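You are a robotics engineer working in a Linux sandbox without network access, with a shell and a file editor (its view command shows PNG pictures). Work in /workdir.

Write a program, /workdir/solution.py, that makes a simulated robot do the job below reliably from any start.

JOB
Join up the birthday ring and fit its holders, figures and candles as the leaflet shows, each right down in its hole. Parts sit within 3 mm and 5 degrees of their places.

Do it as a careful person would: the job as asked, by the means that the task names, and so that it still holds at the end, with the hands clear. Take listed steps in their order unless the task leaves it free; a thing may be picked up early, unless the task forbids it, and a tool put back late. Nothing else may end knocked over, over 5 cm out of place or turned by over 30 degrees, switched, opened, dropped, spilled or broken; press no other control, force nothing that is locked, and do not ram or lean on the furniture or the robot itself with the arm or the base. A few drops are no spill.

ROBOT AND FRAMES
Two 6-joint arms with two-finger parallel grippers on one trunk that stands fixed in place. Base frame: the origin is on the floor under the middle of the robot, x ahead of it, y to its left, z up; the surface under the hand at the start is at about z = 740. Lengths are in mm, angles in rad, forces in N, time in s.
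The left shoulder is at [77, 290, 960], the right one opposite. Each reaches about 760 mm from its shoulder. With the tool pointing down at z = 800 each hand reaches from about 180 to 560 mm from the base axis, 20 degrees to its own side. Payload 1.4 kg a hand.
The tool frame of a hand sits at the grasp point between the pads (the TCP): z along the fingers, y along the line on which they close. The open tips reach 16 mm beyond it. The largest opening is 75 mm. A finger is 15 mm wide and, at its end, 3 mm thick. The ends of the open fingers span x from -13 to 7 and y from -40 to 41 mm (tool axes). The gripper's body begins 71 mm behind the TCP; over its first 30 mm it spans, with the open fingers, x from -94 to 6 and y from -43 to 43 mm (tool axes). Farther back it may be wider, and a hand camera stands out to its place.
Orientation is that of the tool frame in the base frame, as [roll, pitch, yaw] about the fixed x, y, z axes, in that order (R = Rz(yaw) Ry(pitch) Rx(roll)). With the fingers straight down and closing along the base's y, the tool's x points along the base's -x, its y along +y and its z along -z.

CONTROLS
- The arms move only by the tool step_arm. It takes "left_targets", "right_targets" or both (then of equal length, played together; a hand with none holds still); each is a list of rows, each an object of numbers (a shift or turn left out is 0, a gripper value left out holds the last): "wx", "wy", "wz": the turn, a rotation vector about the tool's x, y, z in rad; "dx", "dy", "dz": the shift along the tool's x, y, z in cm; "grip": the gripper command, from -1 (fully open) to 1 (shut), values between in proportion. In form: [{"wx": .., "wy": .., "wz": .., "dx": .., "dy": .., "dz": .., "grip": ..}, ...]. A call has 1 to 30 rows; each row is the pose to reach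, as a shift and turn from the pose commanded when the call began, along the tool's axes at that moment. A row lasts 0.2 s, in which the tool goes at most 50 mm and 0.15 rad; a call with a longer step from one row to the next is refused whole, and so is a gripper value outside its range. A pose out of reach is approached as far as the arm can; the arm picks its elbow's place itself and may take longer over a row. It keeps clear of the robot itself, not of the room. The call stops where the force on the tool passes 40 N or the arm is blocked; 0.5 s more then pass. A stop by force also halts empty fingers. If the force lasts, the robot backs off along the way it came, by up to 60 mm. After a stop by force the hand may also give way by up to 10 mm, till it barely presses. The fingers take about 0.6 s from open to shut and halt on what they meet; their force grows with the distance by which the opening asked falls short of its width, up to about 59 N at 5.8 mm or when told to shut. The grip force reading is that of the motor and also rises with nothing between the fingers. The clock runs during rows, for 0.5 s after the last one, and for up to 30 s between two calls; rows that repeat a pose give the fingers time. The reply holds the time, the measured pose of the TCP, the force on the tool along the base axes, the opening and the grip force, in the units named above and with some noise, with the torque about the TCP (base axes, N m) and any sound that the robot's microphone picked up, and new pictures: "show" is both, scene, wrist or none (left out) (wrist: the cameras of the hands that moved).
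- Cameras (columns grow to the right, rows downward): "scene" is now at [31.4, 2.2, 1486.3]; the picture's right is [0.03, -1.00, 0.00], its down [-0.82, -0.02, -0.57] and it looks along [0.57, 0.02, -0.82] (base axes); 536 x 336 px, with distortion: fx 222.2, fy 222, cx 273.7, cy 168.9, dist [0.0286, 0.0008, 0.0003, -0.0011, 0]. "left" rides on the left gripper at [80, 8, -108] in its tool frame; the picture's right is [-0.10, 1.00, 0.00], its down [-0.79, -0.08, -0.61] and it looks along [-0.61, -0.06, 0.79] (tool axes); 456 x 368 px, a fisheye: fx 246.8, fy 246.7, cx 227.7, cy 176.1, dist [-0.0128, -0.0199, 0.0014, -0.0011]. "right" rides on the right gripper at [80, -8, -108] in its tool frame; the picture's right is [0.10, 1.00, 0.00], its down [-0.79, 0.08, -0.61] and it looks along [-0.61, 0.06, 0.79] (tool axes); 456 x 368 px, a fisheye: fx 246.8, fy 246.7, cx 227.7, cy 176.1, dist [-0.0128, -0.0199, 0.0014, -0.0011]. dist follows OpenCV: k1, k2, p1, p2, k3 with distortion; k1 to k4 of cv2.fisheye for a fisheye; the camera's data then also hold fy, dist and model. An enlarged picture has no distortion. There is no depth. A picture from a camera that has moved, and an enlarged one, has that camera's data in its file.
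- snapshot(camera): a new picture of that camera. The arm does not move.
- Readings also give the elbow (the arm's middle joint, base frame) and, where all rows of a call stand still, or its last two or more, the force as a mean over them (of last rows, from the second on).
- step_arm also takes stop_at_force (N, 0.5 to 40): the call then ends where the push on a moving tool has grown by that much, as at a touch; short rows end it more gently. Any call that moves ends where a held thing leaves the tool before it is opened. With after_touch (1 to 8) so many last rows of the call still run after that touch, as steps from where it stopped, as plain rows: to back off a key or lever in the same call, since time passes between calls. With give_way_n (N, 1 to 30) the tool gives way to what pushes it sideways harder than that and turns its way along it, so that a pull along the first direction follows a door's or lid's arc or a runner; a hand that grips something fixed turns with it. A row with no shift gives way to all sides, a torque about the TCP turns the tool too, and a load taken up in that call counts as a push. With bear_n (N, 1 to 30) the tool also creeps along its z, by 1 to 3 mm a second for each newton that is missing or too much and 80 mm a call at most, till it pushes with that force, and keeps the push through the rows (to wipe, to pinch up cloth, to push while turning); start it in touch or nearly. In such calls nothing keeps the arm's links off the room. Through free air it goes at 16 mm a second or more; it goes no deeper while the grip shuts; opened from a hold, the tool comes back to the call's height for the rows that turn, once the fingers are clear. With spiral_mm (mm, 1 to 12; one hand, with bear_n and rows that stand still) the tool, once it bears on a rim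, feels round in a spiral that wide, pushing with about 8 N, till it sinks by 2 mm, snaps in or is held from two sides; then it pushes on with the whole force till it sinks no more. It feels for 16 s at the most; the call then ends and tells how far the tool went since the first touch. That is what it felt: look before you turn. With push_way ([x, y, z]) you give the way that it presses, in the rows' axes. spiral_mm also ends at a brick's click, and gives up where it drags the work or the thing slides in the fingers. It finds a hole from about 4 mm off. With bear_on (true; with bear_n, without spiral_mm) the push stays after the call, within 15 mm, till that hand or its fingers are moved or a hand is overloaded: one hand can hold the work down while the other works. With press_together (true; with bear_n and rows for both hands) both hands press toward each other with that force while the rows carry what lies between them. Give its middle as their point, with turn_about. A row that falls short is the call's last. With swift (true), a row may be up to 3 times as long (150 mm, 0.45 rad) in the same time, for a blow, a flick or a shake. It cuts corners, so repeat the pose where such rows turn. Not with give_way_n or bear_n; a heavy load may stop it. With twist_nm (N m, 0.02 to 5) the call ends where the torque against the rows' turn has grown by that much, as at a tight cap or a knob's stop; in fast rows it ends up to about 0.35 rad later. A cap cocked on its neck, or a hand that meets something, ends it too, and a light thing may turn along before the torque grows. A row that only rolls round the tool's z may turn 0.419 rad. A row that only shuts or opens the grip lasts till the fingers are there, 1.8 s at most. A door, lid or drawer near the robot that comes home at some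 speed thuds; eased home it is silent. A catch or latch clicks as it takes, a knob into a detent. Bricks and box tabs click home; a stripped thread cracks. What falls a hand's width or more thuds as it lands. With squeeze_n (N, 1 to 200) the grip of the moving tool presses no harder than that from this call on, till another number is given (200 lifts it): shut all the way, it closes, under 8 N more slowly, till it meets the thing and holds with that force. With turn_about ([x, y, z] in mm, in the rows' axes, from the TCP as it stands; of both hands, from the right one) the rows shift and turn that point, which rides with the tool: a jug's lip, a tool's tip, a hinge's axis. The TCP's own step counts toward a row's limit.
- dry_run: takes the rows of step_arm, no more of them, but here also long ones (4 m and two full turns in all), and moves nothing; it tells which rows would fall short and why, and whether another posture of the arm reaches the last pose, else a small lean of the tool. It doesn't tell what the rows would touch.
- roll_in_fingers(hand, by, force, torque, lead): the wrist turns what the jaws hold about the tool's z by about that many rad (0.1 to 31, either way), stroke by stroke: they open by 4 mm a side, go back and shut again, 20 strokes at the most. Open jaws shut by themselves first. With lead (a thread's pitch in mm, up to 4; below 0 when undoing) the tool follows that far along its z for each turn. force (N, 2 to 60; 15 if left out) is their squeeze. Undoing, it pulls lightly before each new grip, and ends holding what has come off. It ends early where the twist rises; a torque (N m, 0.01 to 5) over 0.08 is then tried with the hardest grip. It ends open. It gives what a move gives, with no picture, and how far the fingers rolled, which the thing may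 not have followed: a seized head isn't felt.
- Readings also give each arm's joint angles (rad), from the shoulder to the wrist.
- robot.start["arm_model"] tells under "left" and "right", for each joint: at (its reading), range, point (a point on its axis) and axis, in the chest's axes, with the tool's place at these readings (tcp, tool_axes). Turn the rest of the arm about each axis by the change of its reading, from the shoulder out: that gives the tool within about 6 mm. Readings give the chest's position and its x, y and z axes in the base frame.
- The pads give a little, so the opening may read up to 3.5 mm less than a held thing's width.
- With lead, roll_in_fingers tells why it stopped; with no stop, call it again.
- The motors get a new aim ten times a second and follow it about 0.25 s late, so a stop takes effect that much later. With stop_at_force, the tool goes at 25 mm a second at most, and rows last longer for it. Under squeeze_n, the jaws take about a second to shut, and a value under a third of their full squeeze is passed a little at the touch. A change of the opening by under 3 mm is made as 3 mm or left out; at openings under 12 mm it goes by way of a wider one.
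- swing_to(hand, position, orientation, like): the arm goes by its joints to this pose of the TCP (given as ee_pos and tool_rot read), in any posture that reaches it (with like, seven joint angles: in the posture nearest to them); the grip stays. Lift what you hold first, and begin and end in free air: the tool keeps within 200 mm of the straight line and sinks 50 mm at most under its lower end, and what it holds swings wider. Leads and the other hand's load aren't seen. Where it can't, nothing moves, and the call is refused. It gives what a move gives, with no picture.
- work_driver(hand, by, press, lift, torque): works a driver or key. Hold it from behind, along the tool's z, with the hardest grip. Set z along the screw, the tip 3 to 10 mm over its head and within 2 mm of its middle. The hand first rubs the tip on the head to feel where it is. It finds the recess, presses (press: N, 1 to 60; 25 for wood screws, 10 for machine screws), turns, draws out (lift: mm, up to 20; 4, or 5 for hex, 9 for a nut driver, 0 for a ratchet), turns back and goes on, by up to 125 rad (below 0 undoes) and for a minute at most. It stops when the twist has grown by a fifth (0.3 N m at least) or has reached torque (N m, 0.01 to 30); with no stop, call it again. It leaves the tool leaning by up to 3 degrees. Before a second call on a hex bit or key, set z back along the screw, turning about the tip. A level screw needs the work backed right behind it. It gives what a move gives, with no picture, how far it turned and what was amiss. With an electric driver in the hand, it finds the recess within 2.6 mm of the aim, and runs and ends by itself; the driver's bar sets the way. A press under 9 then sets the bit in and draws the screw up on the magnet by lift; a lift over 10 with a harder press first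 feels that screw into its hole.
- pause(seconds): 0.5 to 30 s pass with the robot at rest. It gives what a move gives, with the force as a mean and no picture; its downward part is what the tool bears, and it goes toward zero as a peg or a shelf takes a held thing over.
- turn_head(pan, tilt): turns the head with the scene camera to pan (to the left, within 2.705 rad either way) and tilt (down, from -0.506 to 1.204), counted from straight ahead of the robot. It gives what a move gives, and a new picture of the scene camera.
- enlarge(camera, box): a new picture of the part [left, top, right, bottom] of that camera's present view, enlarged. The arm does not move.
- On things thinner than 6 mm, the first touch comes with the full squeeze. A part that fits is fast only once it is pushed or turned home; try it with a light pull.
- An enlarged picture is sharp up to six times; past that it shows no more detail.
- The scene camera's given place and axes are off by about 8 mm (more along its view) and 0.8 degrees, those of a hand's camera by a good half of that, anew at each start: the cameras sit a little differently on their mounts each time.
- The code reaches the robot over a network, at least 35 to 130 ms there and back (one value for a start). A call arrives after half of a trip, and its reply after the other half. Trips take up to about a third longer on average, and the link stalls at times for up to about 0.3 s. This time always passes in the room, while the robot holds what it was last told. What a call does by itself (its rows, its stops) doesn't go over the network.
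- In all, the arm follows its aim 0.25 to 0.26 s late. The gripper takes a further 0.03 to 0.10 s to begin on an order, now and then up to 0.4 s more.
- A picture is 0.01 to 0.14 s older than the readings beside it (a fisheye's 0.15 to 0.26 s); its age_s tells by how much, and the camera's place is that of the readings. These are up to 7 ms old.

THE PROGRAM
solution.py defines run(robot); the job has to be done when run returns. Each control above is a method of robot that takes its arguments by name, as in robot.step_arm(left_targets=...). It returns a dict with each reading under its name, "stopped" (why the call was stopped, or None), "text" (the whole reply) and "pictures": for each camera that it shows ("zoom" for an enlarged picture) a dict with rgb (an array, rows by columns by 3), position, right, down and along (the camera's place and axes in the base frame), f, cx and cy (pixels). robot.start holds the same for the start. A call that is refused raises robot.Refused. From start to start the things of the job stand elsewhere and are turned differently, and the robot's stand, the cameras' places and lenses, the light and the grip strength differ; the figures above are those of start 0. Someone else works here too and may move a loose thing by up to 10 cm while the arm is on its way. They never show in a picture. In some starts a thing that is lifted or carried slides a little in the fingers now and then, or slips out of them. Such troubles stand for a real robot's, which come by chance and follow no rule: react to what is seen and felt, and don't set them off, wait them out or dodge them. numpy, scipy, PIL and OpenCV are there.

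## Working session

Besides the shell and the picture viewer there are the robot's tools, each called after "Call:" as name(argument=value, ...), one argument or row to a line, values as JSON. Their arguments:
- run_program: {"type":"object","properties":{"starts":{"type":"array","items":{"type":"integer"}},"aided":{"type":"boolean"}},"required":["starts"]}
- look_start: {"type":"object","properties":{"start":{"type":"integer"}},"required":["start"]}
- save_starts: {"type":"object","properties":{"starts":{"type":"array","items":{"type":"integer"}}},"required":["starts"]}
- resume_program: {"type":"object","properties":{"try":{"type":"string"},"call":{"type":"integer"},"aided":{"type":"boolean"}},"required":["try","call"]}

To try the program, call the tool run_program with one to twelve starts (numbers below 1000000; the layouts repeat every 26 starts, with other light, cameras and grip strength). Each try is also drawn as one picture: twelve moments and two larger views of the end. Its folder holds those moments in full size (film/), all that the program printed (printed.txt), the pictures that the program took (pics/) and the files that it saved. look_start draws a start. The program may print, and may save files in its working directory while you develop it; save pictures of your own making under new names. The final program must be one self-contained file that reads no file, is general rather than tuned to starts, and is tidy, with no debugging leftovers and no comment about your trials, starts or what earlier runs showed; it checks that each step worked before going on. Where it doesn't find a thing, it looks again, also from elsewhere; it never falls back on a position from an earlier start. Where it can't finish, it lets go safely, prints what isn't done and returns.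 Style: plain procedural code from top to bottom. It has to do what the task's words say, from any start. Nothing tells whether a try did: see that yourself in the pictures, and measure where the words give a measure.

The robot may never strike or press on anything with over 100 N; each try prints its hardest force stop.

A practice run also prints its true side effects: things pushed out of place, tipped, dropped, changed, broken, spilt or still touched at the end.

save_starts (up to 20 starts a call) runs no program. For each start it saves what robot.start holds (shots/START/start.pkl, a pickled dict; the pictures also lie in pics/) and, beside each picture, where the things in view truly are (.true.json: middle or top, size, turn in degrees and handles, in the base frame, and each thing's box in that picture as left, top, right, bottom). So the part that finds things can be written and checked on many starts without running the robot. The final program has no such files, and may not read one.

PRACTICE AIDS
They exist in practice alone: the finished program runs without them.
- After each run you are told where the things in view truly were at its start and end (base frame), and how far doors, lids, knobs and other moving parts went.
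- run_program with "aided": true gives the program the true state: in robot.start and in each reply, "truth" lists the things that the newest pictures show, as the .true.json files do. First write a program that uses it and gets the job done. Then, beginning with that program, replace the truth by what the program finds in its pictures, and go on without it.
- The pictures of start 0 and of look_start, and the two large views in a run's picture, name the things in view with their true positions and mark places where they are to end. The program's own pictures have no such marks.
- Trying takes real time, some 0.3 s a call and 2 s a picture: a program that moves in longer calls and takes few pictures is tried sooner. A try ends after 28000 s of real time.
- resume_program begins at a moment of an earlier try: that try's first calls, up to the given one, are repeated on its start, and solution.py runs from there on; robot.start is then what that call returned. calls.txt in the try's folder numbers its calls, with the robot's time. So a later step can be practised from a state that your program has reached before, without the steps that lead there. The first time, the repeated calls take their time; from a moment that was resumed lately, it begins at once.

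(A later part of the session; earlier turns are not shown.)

```bash
cd /workdir; cat src/p0_shapes.py
```

```text
"""Joins the birthday ring and fits its holders, figures and candles.

The head camera maps the table. Each part is then measured with the hand's camera, picked up,
measured again in the fingers, steered over its hole, lowered, and checked.
Poses are 4 x 4 matrices in the base frame; lengths are in mm.
"""
import cv2
import numpy as np
from scipy.optimize import least_squares
from scipy.spatial import ConvexHull
from scipy.spatial.transform import Rotation

# ---------------------------------------------------------------- the kit

TABLE_Z = 740.0
BOARD_Z = 748.0
PIECES = ("blue", "orange", "pink")
FIGURE_OF = {"blue": "toadstool", "orange": "fir", "pink": "pear"}
COUNTS = {"blue": 1, "orange": 1, "pink": 1, "toadstool": 1, "fir": 1, "pear": 1, "candle": 6, "holder": 6}
RACKS = {"candle rack": (-100, -60, -20, 20, 60, 100), "figure rack": (-75, 0, 75)}
RING_RADIUS = 90.0
RING_HEIGHT = 20.0
# How deep each part goes into the one that takes it.
DEPTHS = {**dict.fromkeys(PIECES, RING_HEIGHT), "holder": 12.0, "toadstool": 12.0, "fir": 12.0, "pear": 12.0,
          "candle": 15.0}

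# Turned parts: (radius, height) from the foot upwards.
PEG = [(0, 0), (6.4, 0), (7.6, 1.2), (7.6, 12)]
PROFILES = {
    "holder": PEG + [(13.4, 12), (15, 15), (9.2, 13), (9.2, 25), (7.55, 25), (6.7, 22), (6.7, 10), (0, 10)],
    "toadstool": PEG + [(11, 12), (11.5, 16), (8.5, 35), (17.8, 38), (19.5, 40), (18.5, 47), (13.1, 55), (7, 57.8),
                        (0, 59)],
    "fir": PEG + [(10, 12), (10, 20), (18, 20), (18, 23), (11, 37), (15, 37), (15, 40), (7.1, 53), (11, 53), (11, 56),
                  (1, 72), (0, 72)],
    "pear": PEG + [(10, 12), (16.5, 18), (18.5, 27), (16, 37), (10, 47), (8, 55), (4, 60), (1.6, 60), (1.6, 68),
                   (0, 68)],
    "candle": [(0, 0), (5.1, 0), (6.05, 1), (6.05, 73.8), (2.05, 82.9), (0.6, 82.9), (0.6, 88), (0, 88)],
}
CREASES = {"holder": (4, 5, 7, 8)}

# All that is known in a run: the robot, its last reply, the arms, the board and the things.
state = {}


# ---------------------------------------------------------------- poses

def frame(rotation, position):
    pose = np.eye(4)
    pose[:3, :3], pose[:3, 3] = rotation, position
    return pose


def shift(x, y, z):
    return frame(np.eye(3), (x, y, z))


def turn(axis, degrees):
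    c, s = np.cos(np.radians(degrees)), np.sin(np.radians(degrees))
    i, j = {"x": (1, 2), "y": (2, 0), "z": (0, 1)}[axis]
    pose = np.eye(4)
    pose[i, i], pose[i, j], pose[j, i], pose[j, j] = c, -s, s, c
    return pose


def inverse(pose):
    return np.linalg.inv(pose)


def apply(pose, points):
    return np.asarray(points, float) @ pose[:3, :3].T + pose[:3, 3]


def nudge(pose, step):
    """The pose turned about its own origin by step[:3] and shifted by step[3:]."""
    return frame(Rotation.from_rotvec(step[:3]).as_matrix() @ pose[:3, :3], pose[:3, 3] + step[3:])


def between(a, b):
    """The step that nudges a into b."""
    return np.r_[Rotation.from_matrix(b[:3, :3] @ a[:3, :3].T).as_rotvec(), b[:3, 3] - a[:3, 3]]


def unit(vectors):
    return vectors / (np.linalg.norm(vectors, axis=-1, keepdims=True) + 1e-12)


def bearing(vector):
    return np.degrees(np.arctan2(vector[1], vector[0]))


def lean(pose):
    """Degrees between the pose's z and the vertical."""
    return np.degrees(np.arccos(np.clip(pose[2, 2], -1, 1)))


def spread(tilt, yaw, flat, height):
    """Covariance of a pose from its errors in degrees and mm."""
    return np.diag(np.r_[np.radians([tilt, tilt, yaw]), flat, flat, height] ** 2)


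# ---------------------------------------------------------------- shapes

def arc(centre, radius, start, end, count=40):
    angles = np.radians(np.linspace(start, end, count))
    return np.add(centre, radius * np.c_[np.cos(angles), np.sin(angles)])


def piece_loops():
    """A ring piece about the ring's centre: its socket lies at -60 degrees, its knob at +60."""
    knob = np.vstack([[(113.37, -0.22), (95.26, -0.22)], arc((90, 10.48), 8.0, -48.9, 228.9),
                      [(84.74, -0.22), (66.33, -0.22)]]) @ turn("z", 60)[:2, :2].T
    socket = np.vstack([[(66.33, 0.22), (84.02, 0.22)], arc((90, 10.43), 8.79, 227.1, -47.1),
                        [(95.98, 0.22), (113.37, 0.22)]]) @ turn("z", -60)[:2, :2].T
    rim = np.vstack([arc((0, 0), 113.37, -59, 59, 90), knob, arc((0, 0), 66.33, 59, -59, 60), socket])
    return [rim] + [arc(RING_RADIUS * turn("z", angle)[:2, 0], 8.62, 360, 0) for angle in (-40, 0, 40)]


def plank_loops(depth, length, holes=(), radius=0.0):
    rim = np.array([(1, -1), (1, 1), (-1, 1), (-1, -1)]) * (depth / 2, length / 2)
    return [rim] + [arc((0, y), radius, 360, 0) for y in holes]


def distance_field(loops, cell):
    """Signed distance to a figure given by its rim and its holes, on a grid."""
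    corner = loops[0].min(0) - 30
    solid = np.zeros(((loops[0].max(0) + 30 - corner) / cell).astype(int)[::-1], np.uint8)
    cv2.fillPoly(solid, [np.round((loop - corner) / cell * 16).astype(np.int32) for loop in loops], 1, shift=4)
    field = cv2.distanceTransform(1 - solid, cv2.DIST_L2, 5) - cv2.distanceTransform(solid, cv2.DIST_L2, 5) + solid
    return {"field": field * cell, "corner": corner, "cell": cell}


def along_loop(loop, step):
    """Evenly spaced points on a closed line, with its direction at each."""
    sides = np.roll(loop, -1, 0) - loop
    lengths = np.linalg.norm(sides, axis=1)
    ends = np.cumsum(lengths)
    at = np.arange(step / 2, ends[-1], step)
    index = np.searchsorted(ends, at)
    return loop[index] + unit(sides[index]) * (at - ends[index] + lengths[index])[:, None], unit(sides[index])


def flat_shape(loops, height, cell=0.5):
    low, high = loops[0].min(0), loops[0].max(0)
    rim = along_loop(loops[0], 8)[0]
    return {"loops": loops, "height": height, "centre": np.r_[(low + high) / 2, height / 2],
            "reach": np.linalg.norm(np.r_[high - low, height]) / 2,
            "skin": np.vstack([np.c_[rim, np.full(len(rim), z)] for z in (0, height)]),
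            **distance_field(loops, cell)}


def turned_shape(profile):
    profile = np.array(profile, float)
    height = profile[:, 1].max()
    section = np.vstack([profile, profile[::-1] * (-1, 1)])
    line = np.vstack([profile, along_loop(profile, 8)[0]])
    return {"profile": profile, "section": section, "height": height, "centre": np.array([0, 0, height / 2]),
            "reach": np.hypot(profile[:, 0], profile[:, 1] - height / 2).max(),
            "skin": np.vstack([np.c_[arc((0, 0), r, 0, 330, 12), np.full(12, z)] for r, z in line if r > 1]),
            **distance_field([section], 0.2)}


SHAPES = {kind: turned_shape(profile) for kind, profile in PROFILES.items()}
SHAPES.update(dict.fromkeys(PIECES, flat_shape(piece_loops(), RING_HEIGHT, 0.25)))
SHAPES["candle rack"] = flat_shape(plank_loops(36.2, 240, RACKS["candle rack"], 7.35), 15.6)
SHAPES["figure rack"] = flat_shape(plank_loops(35.8, 200, RACKS["figure rack"], 8.5), 11.7)


def distance(kind, pose, points):
    """Signed distance of points from a thing's surface."""
    shape = SHAPES[kind]
    local = apply(inverse(pose), points)
    if "profile" in shape:
        plane = np.stack([np.hypot(local[..., 0], local[..., 1]), local[..., 2]], -1)
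    else:
        plane = local[..., :2]
    cells = (plane - shape["corner"]) / shape["cell"]
    inside = np.clip(cells, 0, np.array(shape["field"].shape[::-1]) - 1)
    index = np.rint(inside).astype(int)
    gap = shape["field"][index[..., 1], index[..., 0]] + np.abs(cells - inside).max(-1) * shape["cell"]
    if "profile" in shape:
        return gap
    rise = np.abs(local[..., 2] - shape["height"] / 2) - shape["height"] / 2
    return np.hypot(np.maximum(gap, 0), np.maximum(rise, 0)) + np.minimum(np.maximum(gap, rise), 0)


def middle(kind, pose):
    return apply(pose, SHAPES[kind]["centre"])


def lowest(kind, pose):
    return apply(pose, SHAPES[kind]["skin"])[:, 2].min()


def resting_tilts(kind):
    """The tilts at which a turned part lies still on level ground."""
    shape = SHAPES[kind]
    heights = np.arange(0.25, shape["height"], 0.5)
    radii = np.arange(0.25, 20, 0.5)
    grid = np.stack(np.meshgrid(radii, [0], heights, indexing="ij"), -1).reshape(-1, 3)
    weight = (distance(kind, np.eye(4), grid) < 0) * grid[:, 0]
    balance = np.array([0, weight @ grid[:, 2] / weight.sum()])
    hull = shape["section"][ConvexHull(shape["section"]).vertices]
    tilts = []
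    for a, b in zip(hull, np.roll(hull, -1, 0)):
        side = b - a
        if a[0] + b[0] > -1e-6 and 1 < (balance - a) @ unit(side) < np.linalg.norm(side) - 1:
            tilts.append(abs(bearing(side)))
    return sorted(tilts)


RESTING_TILTS = {kind: resting_tilts(kind) for kind in PROFILES}


def resting_pose(kind, place, tilt, yaw):
    """A thing with its middle over place[:2] and its lowest point at the height place[2]."""
    pose = turn("z", yaw) @ turn("y", tilt)
    centre = middle(kind, pose)
    return shift(place[0] - centre[0], place[1] - centre[1], place[2] - lowest(kind, pose)) @ pose


# The gripper in the tool frame, as convex blocks. A finger's y counts from its pad outwards.
FINGER_BLOCKS = [
    [(6.5, 0, 15.7), (6.5, 3, 15.7), (-6, 0, 15.7), (-6, 3, 15.7),
     (6.5, 1, -11), (6.5, 7.6, -11), (-30, 1, -11), (-30, 7, -11)],
    [(6.5, 1, -11), (6.5, 7.6, -11), (-30, 1, -11), (-30, 7, -11),
     (6.5, 3, -55), (6.5, 25, -55), (-70, 3, -55), (-70, 25, -55)],
    [(x, y, z) for x, z in ((6.5, -55), (-70, -50), (-94, -58), (-94, -71), (6.5, -71)) for y in (3, 25)],
]
BODY_BLOCKS = [
    [(x, y, z) for x in (-94, 6.5) for y in (-43, 43) for z in (-71, -101)],
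    [(x, y, z) for x in (-76, -12) for y in (-32, 32) for z in (-101, -200)],
    [(x, y, z) for x in (-12, 80) for y in (-12, 12) for z in (-117, -127)],
    [(x, y, z) for x, z in ((89, -101), (71, -115), (85, -133), (103, -119)) for y in (-19, 19)],
]


def convex_block(corners, step):
    """The bounding planes of a convex block, and points on its faces."""
    corners = np.array(corners, float)
    hull = ConvexHull(corners)
    points = []
    for a, b, c in corners[hull.simplices]:
        count = int(max(np.linalg.norm(a - b), np.linalg.norm(b - c), np.linalg.norm(a - c)) / step) + 1
        points += [a + (b - a) * i / count + (c - a) * j / count
                   for i in range(count + 1) for j in range(count + 1 - i)]
    points = np.vstack([corners, points])
    kept = np.unique(np.floor(points / step), axis=0, return_index=True)[1]
    return hull.equations, np.vstack([corners, points[kept]])


FINGER = [convex_block(block, step) for block, step in zip(FINGER_BLOCKS, (5, 9, 14))]
BODY = [convex_block(block, step) for block, step in zip(BODY_BLOCKS, (16, 30, 12, 12))]
FINGER_SKIN = np.vstack([points for _, points in FINGER])
BODY_SKIN = np.vstack([points for _, points in BODY])


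def finger_skin(opening):
    finger = FINGER_SKIN + (0, opening / 2, 0)
    return np.vstack([finger, finger * (1, -1, 1)])


def gripper_distance(tool, opening, points):
    """Signed distance of points from the fingers and the body behind them."""
    local = apply(inverse(tool), points)
    gap = (local @ BODY[0][0][:, :3].T + BODY[0][0][:, 3]).max(-1)
    local[..., 1] = np.abs(local[..., 1]) - opening / 2
    for planes, _ in FINGER:
        gap = np.minimum(gap, (local @ planes[:, :3].T + planes[:, 3]).max(-1))
    return gap
```

```bash
cd /workdir; cat src/p1_vision.py
```

```text
# ---------------------------------------------------------------- seeing
# A view is a pinhole picture: image, f, centre (pixels) and pose (x right, y down, z ahead).

RAY_STEPS = np.r_[1:30:1.0, 30:150:3.0]


def project(view, points):
    local = apply(inverse(view["pose"]), points)
    return view["centre"] + view["f"] * local[..., :2] / np.maximum(local[..., 2:], 1)


def on_level(view, pixels, height):
    """Where the rays of pixels meet the level at that height."""
    plane = (np.asarray(pixels, float) - view["centre"]) / view["f"]
    rays = np.concatenate([plane, np.ones_like(plane[..., :1])], -1) @ view["pose"][:3, :3].T
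    eye = view["pose"][:3, 3]
    return eye + rays * (height - eye[2]) / np.minimum(rays[..., 2:], -0.05)


def in_picture(view, pixels, border=3):
    return ((pixels >= border) & (pixels < np.array(view["image"].shape[1::-1]) - 1 - border)).all(-1)


def pixels_per_mm(view, point):
    return view["f"] / max(apply(inverse(view["pose"]), point)[2], 30)


def sample(image, pixels):
    pixels = pixels.astype(np.float32)
    return cv2.remap(image, pixels[..., 0], pixels[..., 1], cv2.INTER_LINEAR, borderMode=cv2.BORDER_REPLICATE)


def turned_edges(kind, eye, step):
    """Points and directions of a turned part's contours and creases, seen from eye in its own frame."""
    profile = SHAPES[kind]["profile"]
    sides = np.diff(profile, axis=0)
    normals = unit(sides)[:, ::-1] * (1, -1)
    sway = normals[:, 0] * np.hypot(eye[0], eye[1])
    facing = normals[:, 1] * (eye[2] - profile[:-1, 1]) - normals[:, 0] * profile[:-1, 0]
    rows = []
    for i, side in enumerate(sides):
        if sway[i] > abs(facing[i]):
            count = max(1, round(np.linalg.norm(side) / step))
            line = profile[i] + side * ((np.arange(count) + 0.5) / count)[:, None]
            for angle in np.arccos(-facing[i] / sway[i]) * np.array([-1, 1]):
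                rows.append(np.c_[line, np.tile((angle, side[0], 0, side[1]), (count, 1))])
        if i:
            count = max(4, round(2 * np.pi * profile[i, 0] / step))
            angles = (np.arange(count) + 0.5) * 2 * np.pi / count
            below, above = (sway[j] * np.cos(angles) + facing[j] > 0 for j in (i - 1, i))
            convex = sides[i - 1] @ normals[i] > 0
            angles = angles[(below != above) & convex | below & above & (i in CREASES.get(kind, ()))]
            rows.append(np.c_[np.tile(profile[i], (len(angles), 1)), angles, np.tile((0, 1, 0), (len(angles), 1))])
    r, z, angle, out, around, up = np.vstack(rows).T
    c, s = np.cos(angle + np.arctan2(eye[1], eye[0])), np.sin(angle + np.arctan2(eye[1], eye[0]))
    return np.c_[r * c, r * s, z], unit(np.c_[out * c - around * s, out * s + around * c, up])


def flat_edges(kind, eye, step):
    """Points and directions of a flat part's upper edges and of the lower ones that face the eye."""
    shape = SHAPES[kind]
    rows = []
    for i, loop in enumerate(shape["loops"]):
        line, way = along_loop(loop, step)
        rows.append(np.c_[line, np.full(len(line), shape["height"]), way])
        if i == 0:
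            front = ((eye[:2] - line) * way[:, ::-1] * (1, -1)).sum(1) > 0.2 * eye[2]
            rows.append(np.c_[line, np.zeros(len(line)), way][front])
    rows = np.vstack(rows)
    return rows[:, :3], np.c_[rows[:, 3:], np.zeros(len(rows))]


def unhidden(points, eye, things, gripper=None):
    """Which points the eye sees past the things and past the gripper (tool pose, opening)."""
    rays = unit(eye - points)
    steps = np.minimum(RAY_STEPS, np.linalg.norm(eye - points, axis=1)[:, None] - 15)
    path = points[:, None] + rays[:, None] * steps[..., None]
    seen = np.ones(len(points), bool)
    for thing in things:
        offset = middle(thing["kind"], thing["pose"]) - points
        near = seen & (np.linalg.norm(np.cross(offset, rays), axis=1) < SHAPES[thing["kind"]]["reach"] + 2)
        if near.any():
            seen[near] = distance(thing["kind"], thing["pose"], path[near]).min(1) > thing.get("halo", -0.35)
    if gripper is not None and seen.any():
        depths = np.minimum(np.arange(60, 190, 2.5), np.linalg.norm(eye - points[seen], axis=1)[:, None] - 1)
        seen[seen] = gripper_distance(*gripper, eye - rays[seen][:, None] * depths[..., None]).min(1) > 1.5
    return seen


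def outline(view, kind, pose, others=(), spacing=3.0):
    """The edges of a thing that show in the view, in the thing's own frame."""
    eye = view["pose"][:3, 3]
    step = max(0.5, spacing / pixels_per_mm(view, middle(kind, pose)))
    edges = turned_edges if kind in PROFILES else flat_edges
    points, ways = edges(kind, apply(inverse(pose), eye), step)
    inside = in_picture(view, project(view, apply(pose, points)), -40)
    points, ways = points[inside], ways[inside]
    seen = unhidden(apply(pose, points), eye, [{"kind": kind, "pose": pose}, *others], view.get("gripper"))
    return points[seen], ways[seen]


def edge_pixels(view, pose, points, ways):
    pixels = project(view, apply(pose, points))
    tangents = unit(project(view, apply(pose, points + 0.1 * ways)) - pixels)
    return pixels, tangents[:, ::-1] * (-1, 1)


def nearest_edges(image, pixels, normals, span):
    """For each pixel: how far along its normal the best edge lies, and how strong it is."""
    offsets = np.arange(-span - 1, span + 1.01, 0.5)
    line = pixels[:, None] + offsets[:, None] * normals[:, None]
    across = normals[:, None, ::-1] * (1, -1)
    strips = [sample(image, line + side * across) for side in (-1, 0, 1)]
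    strip = sum(strips) / 3
    slope = np.linalg.norm(strip[:, 2:] - strip[:, :-2], axis=2)
    sideways = np.linalg.norm(strips[0] - strips[2], axis=2)[:, 1:-1] / 2
    peak = (slope[:, 1:-1] >= slope[:, :-2]) & (slope[:, 1:-1] >= slope[:, 2:])
    strength = np.maximum(slope - 1.5 * sideways, 0)[:, 1:-1] * peak
    best = (np.sqrt(strength) * np.exp(-(offsets[2:-2] / span) ** 2)).argmax(1)
    rows = np.arange(len(best))
    a, b, c = (slope[rows, best + k] for k in range(3))
    return offsets[best + 2] + 0.25 * np.clip((a - c) / np.minimum(a - 2 * b + c, -1e-6), -2, 2), strength[rows, best]


def fit_edges(view, pose, points, ways, prior, covariance, spans):
    """Moves a pose till its edges lie on the picture's. Gives pose, information and share of edges found."""
    stiffness = np.linalg.inv(covariance)
    information, found = np.zeros((6, 6)), 0.0
    for span in spans:
        pixels, normals = edge_pixels(view, pose, points, ways)
        inside = in_picture(view, pixels)
        if inside.sum() < 12:
            return pose, information, 0.0
        pixels, normals, local = pixels[inside], normals[inside], points[inside]
        offsets, strength = nearest_edges(view["image"], pixels, normals, span)
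        targets = pixels + offsets[:, None] * normals
        noise = max(0.35, 0.09 * pixels_per_mm(view, apply(pose, local.mean(0))))
        for _ in range(3):
            world = apply(pose, local)
            seen = apply(inverse(view["pose"]), world)
            plane = seen[:, :2] / seen[:, 2:]
            errors = ((targets - view["centre"] - view["f"] * plane) * normals).sum(1)
            pull = (np.c_[normals, -(normals * plane).sum(1)] * view["f"] / seen[:, 2:]) @ view["pose"][:3, :3].T
            jacobian = np.c_[np.cross(world - pose[:3, 3], pull), pull]
            weights = strength / (strength + 5) / (1 + (errors / max(1.5 * noise, span / 4)) ** 2)
            weights *= min(1, 60 / len(local)) / noise ** 2
            information = jacobian.T @ (jacobian * weights[:, None])
            wish = jacobian.T @ (weights * errors) + stiffness @ between(pose, prior)
            pose = nudge(pose, np.linalg.solve(information + stiffness, wish))
        found = np.mean(np.minimum(strength / 5, 1) * (np.abs(errors) < max(1.0, 2.5 * noise)))
    return pose, information, found


def edge_maps(view, scale):
    """The picture's edges, shrunk by scale, in twelve layers by direction."""
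    if scale not in view.setdefault("maps", {}):
        image = cv2.GaussianBlur(view["image"], (0, 0), 0.5 * scale)[::scale, ::scale]
        gx, gy = cv2.Sobel(image, -1, 1, 0) / 8, cv2.Sobel(image, -1, 0, 1) / 8
        xx, xy, yy = (gx * gx).sum(2), (gx * gy).sum(2), (gy * gy).sum(2)
        power = xx + yy + 1e-6
        strength = power / (power + 25)
        view["maps"][scale] = np.array([
            cv2.GaussianBlur((((np.cos(a) ** 2 * xx + np.sin(2 * a) * xy + np.sin(a) ** 2 * yy) / power) ** 6
                              * strength).astype(np.float32), (0, 0), 0.8) for a in np.arange(12) * np.pi / 12])
    return view["maps"][scale]


def slide(maps, layers, pixels, reach):
    """The mean of the maps under a pattern of pixels, for every shift of it within reach."""
    total = np.zeros((2 * reach + 1, 2 * reach + 1), np.float32)
    height, width = maps.shape[1:]
    for layer, (u, v) in zip(layers, np.rint(pixels).astype(int) - reach):
        left, top = max(u, 0), max(v, 0)
        right, bottom = min(u + 2 * reach + 1, width), min(v + 2 * reach + 1, height)
        if left < right and top < bottom:
            total[top - v:bottom - v, left - u:right - u] += maps[layer, top:bottom, left:right]
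    return total / max(len(pixels), 1)


def best_shifts(view, pixels, normals, reach, count, tint=None):
    """The shifts within reach (pixels) at which a pattern of edges, and of tinted spots, matches best."""
    scale = int(np.clip(np.ptp(pixels, axis=0).max() / 70, 1, 4))
    layers = np.rint(np.arctan2(normals[:, 1], normals[:, 0]) / np.pi * 12).astype(int) % 12
    cells = int(reach / scale) + 1
    every = len(pixels) // 150 + 1
    scores = slide(edge_maps(view, scale), layers[::every], pixels[::every] / scale, cells)
    if tint is not None:
        mask, spots = tint
        scores *= 0.3 + slide(mask[None, ::scale, ::scale], [0] * len(spots), spots / scale, cells)
    v, u = np.nonzero(scores >= cv2.dilate(scores, np.ones((5, 5))))
    order = np.argsort(-scores[v, u])[:count]
    return [(scores[v[i], u[i]], (np.array([u[i], v[i]]) - cells) * scale) for i in order]


def shifted_in_view(view, kind, pose, pixels, covariance):
    """The likeliest shift of a thing that moves its image by so many pixels."""
    centre = middle(kind, pose)
    slope = (project(view, centre + np.eye(3)) - project(view, centre)).T
    room = covariance[3:, 3:]
    return shift(*room @ slope.T @ np.linalg.solve(slope @ room @ slope.T, pixels)) @ pose


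def refine(view, kind, pose, prior, covariance, others=(), span=6):
    """Fits a thing that is already near its image. Gives pose, information and share of edges found."""
    for spans in (np.geomspace(span, 4, 2 + int(span / 5)), (3, 2, 2)):
        points, ways = outline(view, kind, pose, others)
        pose, information, found = fit_edges(view, pose, points, ways, prior, covariance, spans)
    return pose, information, found


def measure(view, kind, prior, covariance, others=(), reach=10.0):
    """Seeks a thing within reach (mm) of its prior pose. Gives pose, information and share of edges found."""
    points, ways = outline(view, kind, prior, others)
    inside = in_picture(view, project(view, apply(prior, points)))
    if inside.sum() < 12:
        return prior, np.zeros((6, 6)), 0.0
    points, ways = points[inside], ways[inside]
    centre = apply(prior, points.mean(0))
    scale, ray = pixels_per_mm(view, centre), unit(centre - view["pose"][:3, 3])
    depth = 0.7 * np.sqrt(ray @ covariance[3:, 3:] @ ray)
    starts = []
    for guess in (shift(*way * depth * ray) @ prior for way in ((0, -1, 1) if depth > 2 else (0,))):
        starts += [(score, shifted_in_view(view, kind, guess, offset, covariance))
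                   for score, offset in best_shifts(view, *edge_pixels(view, guess, points, ways), reach * scale, 3)]
    fits = []
    for _, start in sorted(starts, key=lambda start: -start[0])[:4] + [(0, prior)]:
        for span in (np.clip(2 * scale, 4, 12), np.clip(6 * scale, 8, 20)):
            fits.append(refine(view, kind, start, prior, covariance, others, span))
            if fits[-1][2] > 0.85:
                return fits[-1]
    return max(fits, key=lambda fit: fit[2])


def mosaic(views, f=1000.0):
    """Joins views that share one eye and direction, evening out their exposures."""
    spans = [(np.array([(0, 0), view["image"].shape[1::-1]]) - view["centre"]) / view["f"] * f for view in views]
    low, high = np.min(spans, (0, 1)), np.max(spans, (0, 1))
    size = tuple((high - low).astype(int))
    image = np.zeros(size[::-1] + (3,), np.float32)
    depth = np.zeros(size[::-1], np.float32)
    for view in views:
        zoom = f / view["f"]
        warp = np.c_[np.eye(2) * zoom, -low - zoom * view["centre"]]
        tile = cv2.warpAffine(view["image"], warp, size, flags=cv2.INTER_CUBIC, borderMode=cv2.BORDER_REPLICATE)
        inner = cv2.erode(cv2.warpAffine(np.full(view["image"].shape[:2], 255, np.uint8), warp, size) // 255,
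                          np.ones((5, 5)), borderValue=0)
        weight = np.minimum(cv2.distanceTransform(inner, cv2.DIST_L2, 3), 12) * view["f"] ** 4 / f ** 4
        shared = (weight > 0) & (depth > 0) & (tile.max(2) < 220)
        if shared.sum() > 200:
            tile *= np.median(image[shared] / (tile[shared] + 0.5), axis=0)
        depth += weight
        image += (tile - image) * (weight / np.maximum(depth, 1e-9))[..., None]
    return {"image": image, "f": f, "centre": -low, "pose": views[0]["pose"]}
```

```bash
cd /workdir; cat src/p2_survey.py
```

```text
# ---------------------------------------------------------------- finding things
# A thing is a dict: kind, pose, and the pose's covariance as "error".

# Least and greatest hue, least saturation, and least brightness relative to the picture's median.
TINTS = {"blue": (180, 235, 0.2, 0.6), "orange": (24, 66, 0.2, 1.15), "pink": (280, 368, 0.05, 1.15),
         "toadstool": (345, 371, 0.4, 0.4), "fir": (90, 160, 0.25, 0.2), "pear": (40, 66, 0.45, 0.6),
         "candle": (28, 64, 0.2, 0.6), "holder": (27, 72, 0.15, 0.4), "board": (4, 27, 0.24, 0.4)}
# The heights between which a turned part shows its tint.
TINTED = {"toadstool": (39, 56), "fir": (21, 60), "pear": (16, 50), "candle": (24, 74), "holder": (0, 25)}
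# Heights at which a part's lowest point can come to rest.
LEVELS = np.r_[TABLE_Z, BOARD_Z + np.array([0, 8, 11.7, 15.6, 18, 20])]
# The share of a thing's edges that has to show.
GOOD_MATCH = 0.55


def tint_mask(view, kind):
    if "hsv" not in view:
        view["hsv"] = cv2.cvtColor(np.maximum(view["image"], 0), cv2.COLOR_RGB2HSV)
        view["hsv"][..., 2] /= np.median(view["hsv"][..., 2][view["hsv"][..., 2] > 1])
    hue, saturation, value = np.moveaxis(view["hsv"], -1, 0)
    low, high, pale, dark = TINTS[kind]
    mask = ((hue - low) % 360 < high - low) & (saturation > pale) & (value > dark)
    if kind == "pink":
        mask |= (saturation < 0.13) & (value > 1.35)
    return mask.astype(np.float32)


def tint_spots(kind):
    if kind in TINTED:
        skin, (low, high) = SHAPES[kind]["skin"], TINTED[kind]
        return skin[(skin[:, 2] >= low) & (skin[:, 2] <= high)][::5] * (0.8, 0.8, 1)
    return np.vstack([np.c_[arc((0, 0), radius, -55, 55, 10), np.full(10, RING_HEIGHT)] for radius in (73, 107)])


def quality(view, mask, kind, pose, found, others):
    """How well edges and tint bear out a fitted pose, from 0 to 1."""
    spots = apply(pose, tint_spots(kind))
    spots = spots[unhidden(spots, view["pose"][:3, 3], others) & in_picture(view, project(view, spots))]
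    if len(spots) < 3:
        return 0.0
    return found * min(1.0, 0.4 + sample(mask, project(view, spots)[None]).mean())


def on_board(points):
    """Points in the board's frame, and their distance from its rim (below 0 inside)."""
    local = apply(inverse(state["board"]), points)
    return local, (np.abs(local[..., :2]) - state["board size"] / 2).max(-1)


def ground_gap(points):
    """Signed distance of points from the table and the board."""
    points = np.asarray(points, float)
    return np.minimum(points[..., 2] - TABLE_Z, np.maximum(on_board(points)[1], points[..., 2] - BOARD_Z))


def thing_gap(points, things):
    """Signed distance of points from the nearest of the things; far things are left out."""
    gap = np.full(len(points), 50.0)
    for thing in things:
        near = np.linalg.norm(points - middle(thing["kind"], thing["pose"]), axis=1) < SHAPES[thing["kind"]]["reach"] + 25
        if near.any():
            gap[near] = np.minimum(gap[near], distance(thing["kind"], thing["pose"], points[near]))
    return gap


def skin_of(thing):
    return apply(thing["pose"], SHAPES[thing["kind"]]["skin"])


def settled(view, kind, pose, others):
    """Slides a pose along the line of sight to the lowest level at which it is clear of all else."""
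    eye, centre = view["pose"][:3, 3], middle(kind, pose)
    for level in LEVELS:
        moved = shift(*(eye - centre) * (level - lowest(kind, pose)) / (eye[2] - centre[2])) @ pose
        skin = apply(moved, SHAPES[kind]["skin"])
        if min(ground_gap(skin).min(), thing_gap(skin, others).min()) > -2.2:
            return moved
    return None


def search_spots(view, mask, kind, known):
    """Points that cover the tinted patches near the board which no small known part explains."""
    shape = SHAPES[kind]
    scale = view["f"] / (view["pose"][2, 3] - BOARD_Z)
    cell = int(scale * (12 if kind in PROFILES else 24))
    share = cv2.blur(mask, (cell // 2, cell // 2))[::cell // 2, ::cell // 2]
    v, u = np.nonzero(share > 0.5)
    pixels = np.c_[u, v][np.argsort(-share[v, u], kind="stable")] * (cell // 2)
    points = on_level(view, pixels, BOARD_Z + (15 if kind in PROFILES else shape["height"]))
    local, outside = on_board(points)
    wanted = (outside < 200) & (local[:, 0] < state["board size"][0] / 2 + shape["reach"])
    wanted &= local[:, 0] > -state["board size"][0] / 2 - 50
    small = [dict(thing, halo=2.5) for thing in known if thing["kind"] in PROFILES]
    pixels = pixels[wanted][unhidden(points[wanted], view["pose"][:3, 3], small)]
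    spots = []
    for pixel in pixels:
        if all(np.abs(pixel - spot).max() > cell for spot in spots):
            spots.append(pixel)
    return spots, 1.3 * cell


def search(view, kind, tilts, known):
    """Seeks a kind anywhere in the view, resting at one of the tilts. Gives (quality, pose), best first.

    After failures it asks for a better match, lest they came from a false sighting.
    """
    shape = SHAPES[kind]
    mask = tint_mask(view, kind)
    spots, reach = search_spots(view, mask, kind, known)
    if kind in PROFILES and any(tilts):
        view = dict(view, image=np.dstack([view["image"], 120 * cv2.GaussianBlur(mask, (0, 0), 1)]), maps={})
    turns = np.arange(0, 360, min(420 / shape["reach"], 15))
    attitudes = [resting_pose(kind, (0, 0, BOARD_Z), tilt, yaw) for tilt in tilts
                 for yaw in ([0] if kind in PROFILES and tilt % 180 == 0 else turns)]
    hits = []
    for spot in spots:
        tried = []
        for attitude in attitudes:
            anchor = apply(attitude, tint_spots(kind).mean(0))
            pose = shift(*on_level(view, spot, anchor[2]) - anchor) @ attitude
            if kind in PROFILES:
                points, ways = outline(view, kind, pose, spacing=2.0)
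            else:
                points, ways = flat_edges(kind, apply(inverse(pose), view["pose"][:3, 3]), 8.0)
            if len(points) > 12:
                tint = mask, project(view, apply(pose, tint_spots(kind)))
                tried += [(score, offset, pose) for score, offset
                          in best_shifts(view, *edge_pixels(view, pose, points, ways), reach, 1, tint)]
        hits += sorted(tried, key=lambda hit: -hit[0])[:3 if kind in PIECES else 5]
    results = []
    for _, offset, pose in sorted(hits, key=lambda hit: -hit[0])[:12 + 5 * COUNTS[kind]]:
        error = spread(*((8, 6, 8, 12) if kind in PIECES else (1, 3, 8, 1) if lean(pose) < 1 else (8, 12, 8, 1)))
        pose = shifted_in_view(view, kind, pose, offset, spread(1, 1, 1, 0.01))
        if kind in PROFILES:
            pose = settled(view, kind, pose, [thing for thing in known if thing["kind"] not in PROFILES])
        if pose is not None:
            pose, _, found = refine(view, kind, pose, pose, error, known, 5)
            if kind in PIECES and 0.4 < found < 0.9:
                pose, _, found = refine(view, kind, pose, pose, error, known, 8)
            results.append((quality(view, mask, kind, pose, found, known), pose))
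    least = GOOD_MATCH + (0.1 if kind in PIECES else 0.03 * min(len(state["failed tools"]), 4))
    return sorted((result for result in results if result[0] > least), key=lambda result: -result[0])


def lies_flat(kind, pose):
    return kind in PIECES and lean(pose) < 3 and abs(middle(kind, pose)[2] - BOARD_Z - RING_HEIGHT / 2) < 5


def laid_flat(kind, pose):
    return resting_pose(kind, (*middle(kind, pose)[:2], BOARD_Z), 0, bearing(pose[:3, 0]))


def stands(kind, pose):
    return kind in PROFILES and lean(pose) < 8


def stood_up(kind, pose):
    return shift(*middle(kind, pose) - SHAPES[kind]["centre"]) @ turn("z", bearing(pose[:3, 0]))


def sighted(view, kind, pose):
    """A thing as one view places it: less sure along the line of sight than across it."""
    ray = unit(middle(kind, pose) - view["pose"][:3, 3])
    if lies_flat(kind, pose):
        pose = shift(*ray * (BOARD_Z + RING_HEIGHT / 2 - middle(kind, pose)[2]) / ray[2]) @ pose
        return {"kind": kind, "pose": laid_flat(kind, pose), "error": spread(0.05, 0.4, 1, 0.1)}
    if stands(kind, pose):
        pose, error = stood_up(kind, pose), spread(0.1, 8, 1, 0.5)
    else:
        error = spread(8, 8, 1, 1) if kind in PROFILES else spread(1.5, 1, 1, 1)
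    error[3:, 3:] += 4 * np.outer(ray, ray)
    return {"kind": kind, "pose": pose, "error": error}


def of_kind(kind, things=None):
    return [thing for thing in (state["things"] if things is None else things) if thing["kind"] == kind]


def is_new(kind, pose, things):
    """Whether a pose is not just another sight of one of the things."""
    apart = [np.linalg.norm(middle(kind, pose) - middle(kind, thing["pose"])) for thing in of_kind(kind, things)]
    return all(gap > (11 if kind == "candle" else 20) for gap in apart)


def confirm(view, kind, pose, others):
    """The thing, if the view shows one at about that pose."""
    error = spread(3, 2, 4, 3) if kind in PIECES else spread(1 if stands(kind, pose) else 6, 6, 3, 0.5)
    pose, _, found = measure(view, kind, pose, error, others, 5)
    if quality(view, tint_mask(view, kind), kind, pose, found, others) < GOOD_MATCH:
        return None
    return sighted(view, kind, pose)


def seats(kind, things=None):
    """Where the leaflet puts parts of this kind, given where the parts that take them are."""
    if kind in PIECES:
        return [blue["pose"] @ turn("z", 120 * PIECES.index(kind)) for blue in of_kind("blue", things)]
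    if kind == "candle":
        holders = [holder for holder in of_kind("holder", things) if is_seated(holder, things)]
        return [holder["pose"] @ shift(0, 0, 25 - DEPTHS[kind]) for holder in holders]
    depth = shift(RING_RADIUS, 0, RING_HEIGHT - DEPTHS[kind])
    return [piece["pose"] @ turn("z", angle) @ depth for name in PIECES for piece in of_kind(name, things)
            for angle in ((-40, 40) if kind == "holder" else (0,) * (FIGURE_OF[name] == kind))]


def joint_errors(pose, other, ends=(-60, 60)):
    """How far a piece's knob and socket lie from where they would lie at the other pose."""
    points = [apply(turn("z", end), (RING_RADIUS, 10.45, RING_HEIGHT / 2)) for end in ends]
    return apply(pose, points) - apply(other, points)


def sits_at(kind, pose, seat):
    if kind in PIECES:
        errors = joint_errors(pose, seat)
        return np.linalg.norm(errors[:, :2], axis=1).max() < 12 and np.abs(errors[:, 2]).max() < 5
    error = pose[:3, 3] - seat[:3, 3]
    return np.hypot(error[0], error[1]) < 4 and abs(error[2]) < 5 and lean(inverse(seat) @ pose) < 9


def is_seated(thing, things=None):
    return any(sits_at(thing["kind"], thing["pose"], seat) for seat in seats(thing["kind"], things))


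def centre_in_seat(thing, things=None):
    for seat in seats(thing["kind"], things):
        if sits_at(thing["kind"], thing["pose"], seat):
            thing["pose"] = seat


def place_in_rack(view, thing, others):
    """Measures a part anew if it stands in a rack or lies on one."""
    racks = [other for other in others if other["kind"] in RACKS]
    foot = thing["pose"][:3, 3]
    for hole in (rack["pose"] @ shift(0, y, 0) for rack in racks for y in RACKS[rack["kind"]]):
        if np.linalg.norm(np.cross(hole[:3, 3] - foot, unit(view["pose"][:3, 3] - foot))) < 14 and lean(thing["pose"]) < 12:
            thing.update(confirm(view, thing["kind"], hole, others) or {})
    if thing_gap(skin_of(thing), racks).min() < -4:
        pose = settled(view, thing["kind"], thing["pose"], racks)
        thing["pose"] = thing["pose"] if pose is None else pose


def find_rack(view, kind, things):
    """A rack, sought under the parts that may stand in it. Gives a list that holds it, or an empty one."""
    family = ("candle",) if kind == "candle rack" else FIGURE_OF.values()
    feet = [thing["pose"][:2, 3] for thing in things if thing["kind"] in family and lean(thing["pose"]) < 12]
    poses = [frame(state["board"][:3, :3], (*foot, BOARD_Z)) @ shift(0, -y, 0) for foot in feet for y in RACKS[kind]]
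    fits = [measure(view, kind, pose, spread(0.1, 2, 4, 0.1), things, 6) for pose in poses]
    pose, _, found = max(fits, key=lambda fit: fit[2], default=(None, None, 0))
    return [sighted(view, kind, pose)] if found > GOOD_MATCH else []


def take_stock(view, expected):
    """All things that the view shows: those expected first, then those in their seats, then the rest."""
    things = [thing for thing in expected if thing["kind"] in RACKS]
    for rank, (kind, count) in enumerate(COUNTS.items()):
        later = [thing for thing in expected if thing["kind"] in list(COUNTS)[rank + 1:]]
        for pose in [thing["pose"] for thing in of_kind(kind, expected)] + seats(kind, things + later):
            thing = is_new(kind, pose, things) and confirm(view, kind, pose, things + later)
            if thing and len(of_kind(kind, things)) < count and is_new(kind, thing["pose"], things):
                things.append(thing)
        tilts = RESTING_TILTS.get(kind, [0])
        for some in (tilts[:1], tilts[1:]):
            if some and len(of_kind(kind, things)) < count:
                for _, pose in search(view, kind, some, things):
                    if len(of_kind(kind, things)) < count and is_new(kind, pose, things):
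                        things.append(sighted(view, kind, pose))
        for thing in of_kind(kind, things) if kind in PROFILES else []:
            centre_in_seat(thing, things)
    for kind in RACKS:
        things += [] if of_kind(kind, things) else find_rack(view, kind, things)
    for thing in things:
        if thing["kind"] in PROFILES:
            place_in_rack(view, thing, [other for other in things if other is not thing])
    return things


def find_board(view):
    """Sets the board's pose and size, and the stretch behind it where the leaflet stands."""
    grid = np.stack(np.meshgrid(np.arange(100, 800, 2.0), np.arange(-450, 900, 2.0), [BOARD_Z]), -1)[:, :, 0]
    brown = (sample(tint_mask(view, "board"), project(view, grid)) > 0.5).astype(np.uint8)
    brown = cv2.morphologyEx(brown, cv2.MORPH_OPEN, np.ones((11, 11)))
    rims = cv2.findContours(brown, cv2.RETR_EXTERNAL, cv2.CHAIN_APPROX_SIMPLE)[0]
    if not rims:
        return False
    rim = max(rims, key=cv2.contourArea)[:, 0]
    centre, size, angle = cv2.minAreaRect(grid[rim[:, 1], rim[:, 0], :2].astype(np.float32))
    state["board"] = shift(*centre, BOARD_Z) @ turn("z", (angle + 45) % 90 - 45)
    state["board size"] = np.sort(size) + 2.0
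    behind = np.stack(np.meshgrid(state["board size"][0] / 2 + np.arange(30, 90, 2.0), np.arange(-500, 500, 5.0), [0]),
                      -1)[:, :, 0]
    hsv = sample(view["hsv"], project(view, apply(state["board"], behind)))
    white = behind[((hsv[..., 1] < 0.2) & (hsv[..., 2] > 1.3)).mean(1) > 0.3, 0, 1]
    state["leaflet"] = (white.min() - 10, white.max() + 10) if len(white) else (-500, 500)
    return True


def head_correction(view, pieces):
    """The correction of the head camera's pose that lays the pieces flat on the board."""
    sights = []
    for piece in pieces:
        pose = refine(view, piece["kind"], piece["pose"], piece["pose"], spread(10, 5, 30, 30))[0]
        sights.append(inverse(view["pose"]) @ pose @ shift(74, 0, 0))

    def errors(step):
        poses = [nudge(view["pose"], step) @ sight for sight in sights]
        flat = np.array([np.r_[pose[:2, 2] / 0.005, (pose[2, 3] - BOARD_Z) / 0.7] for pose in poses])
        return np.r_[step / np.r_[[0.014] * 3, 8, 8, 10], (flat / (1 + (flat ** 2).sum(1)[:, None] / soft) ** 0.4).ravel()]

    step = np.zeros(6)
    for soft in (3000, 100, 9):
        step = least_squares(errors, step, x_scale=[0.01] * 3 + [5] * 3).x
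    return nudge(view["pose"], step) @ inverse(view["pose"])
```

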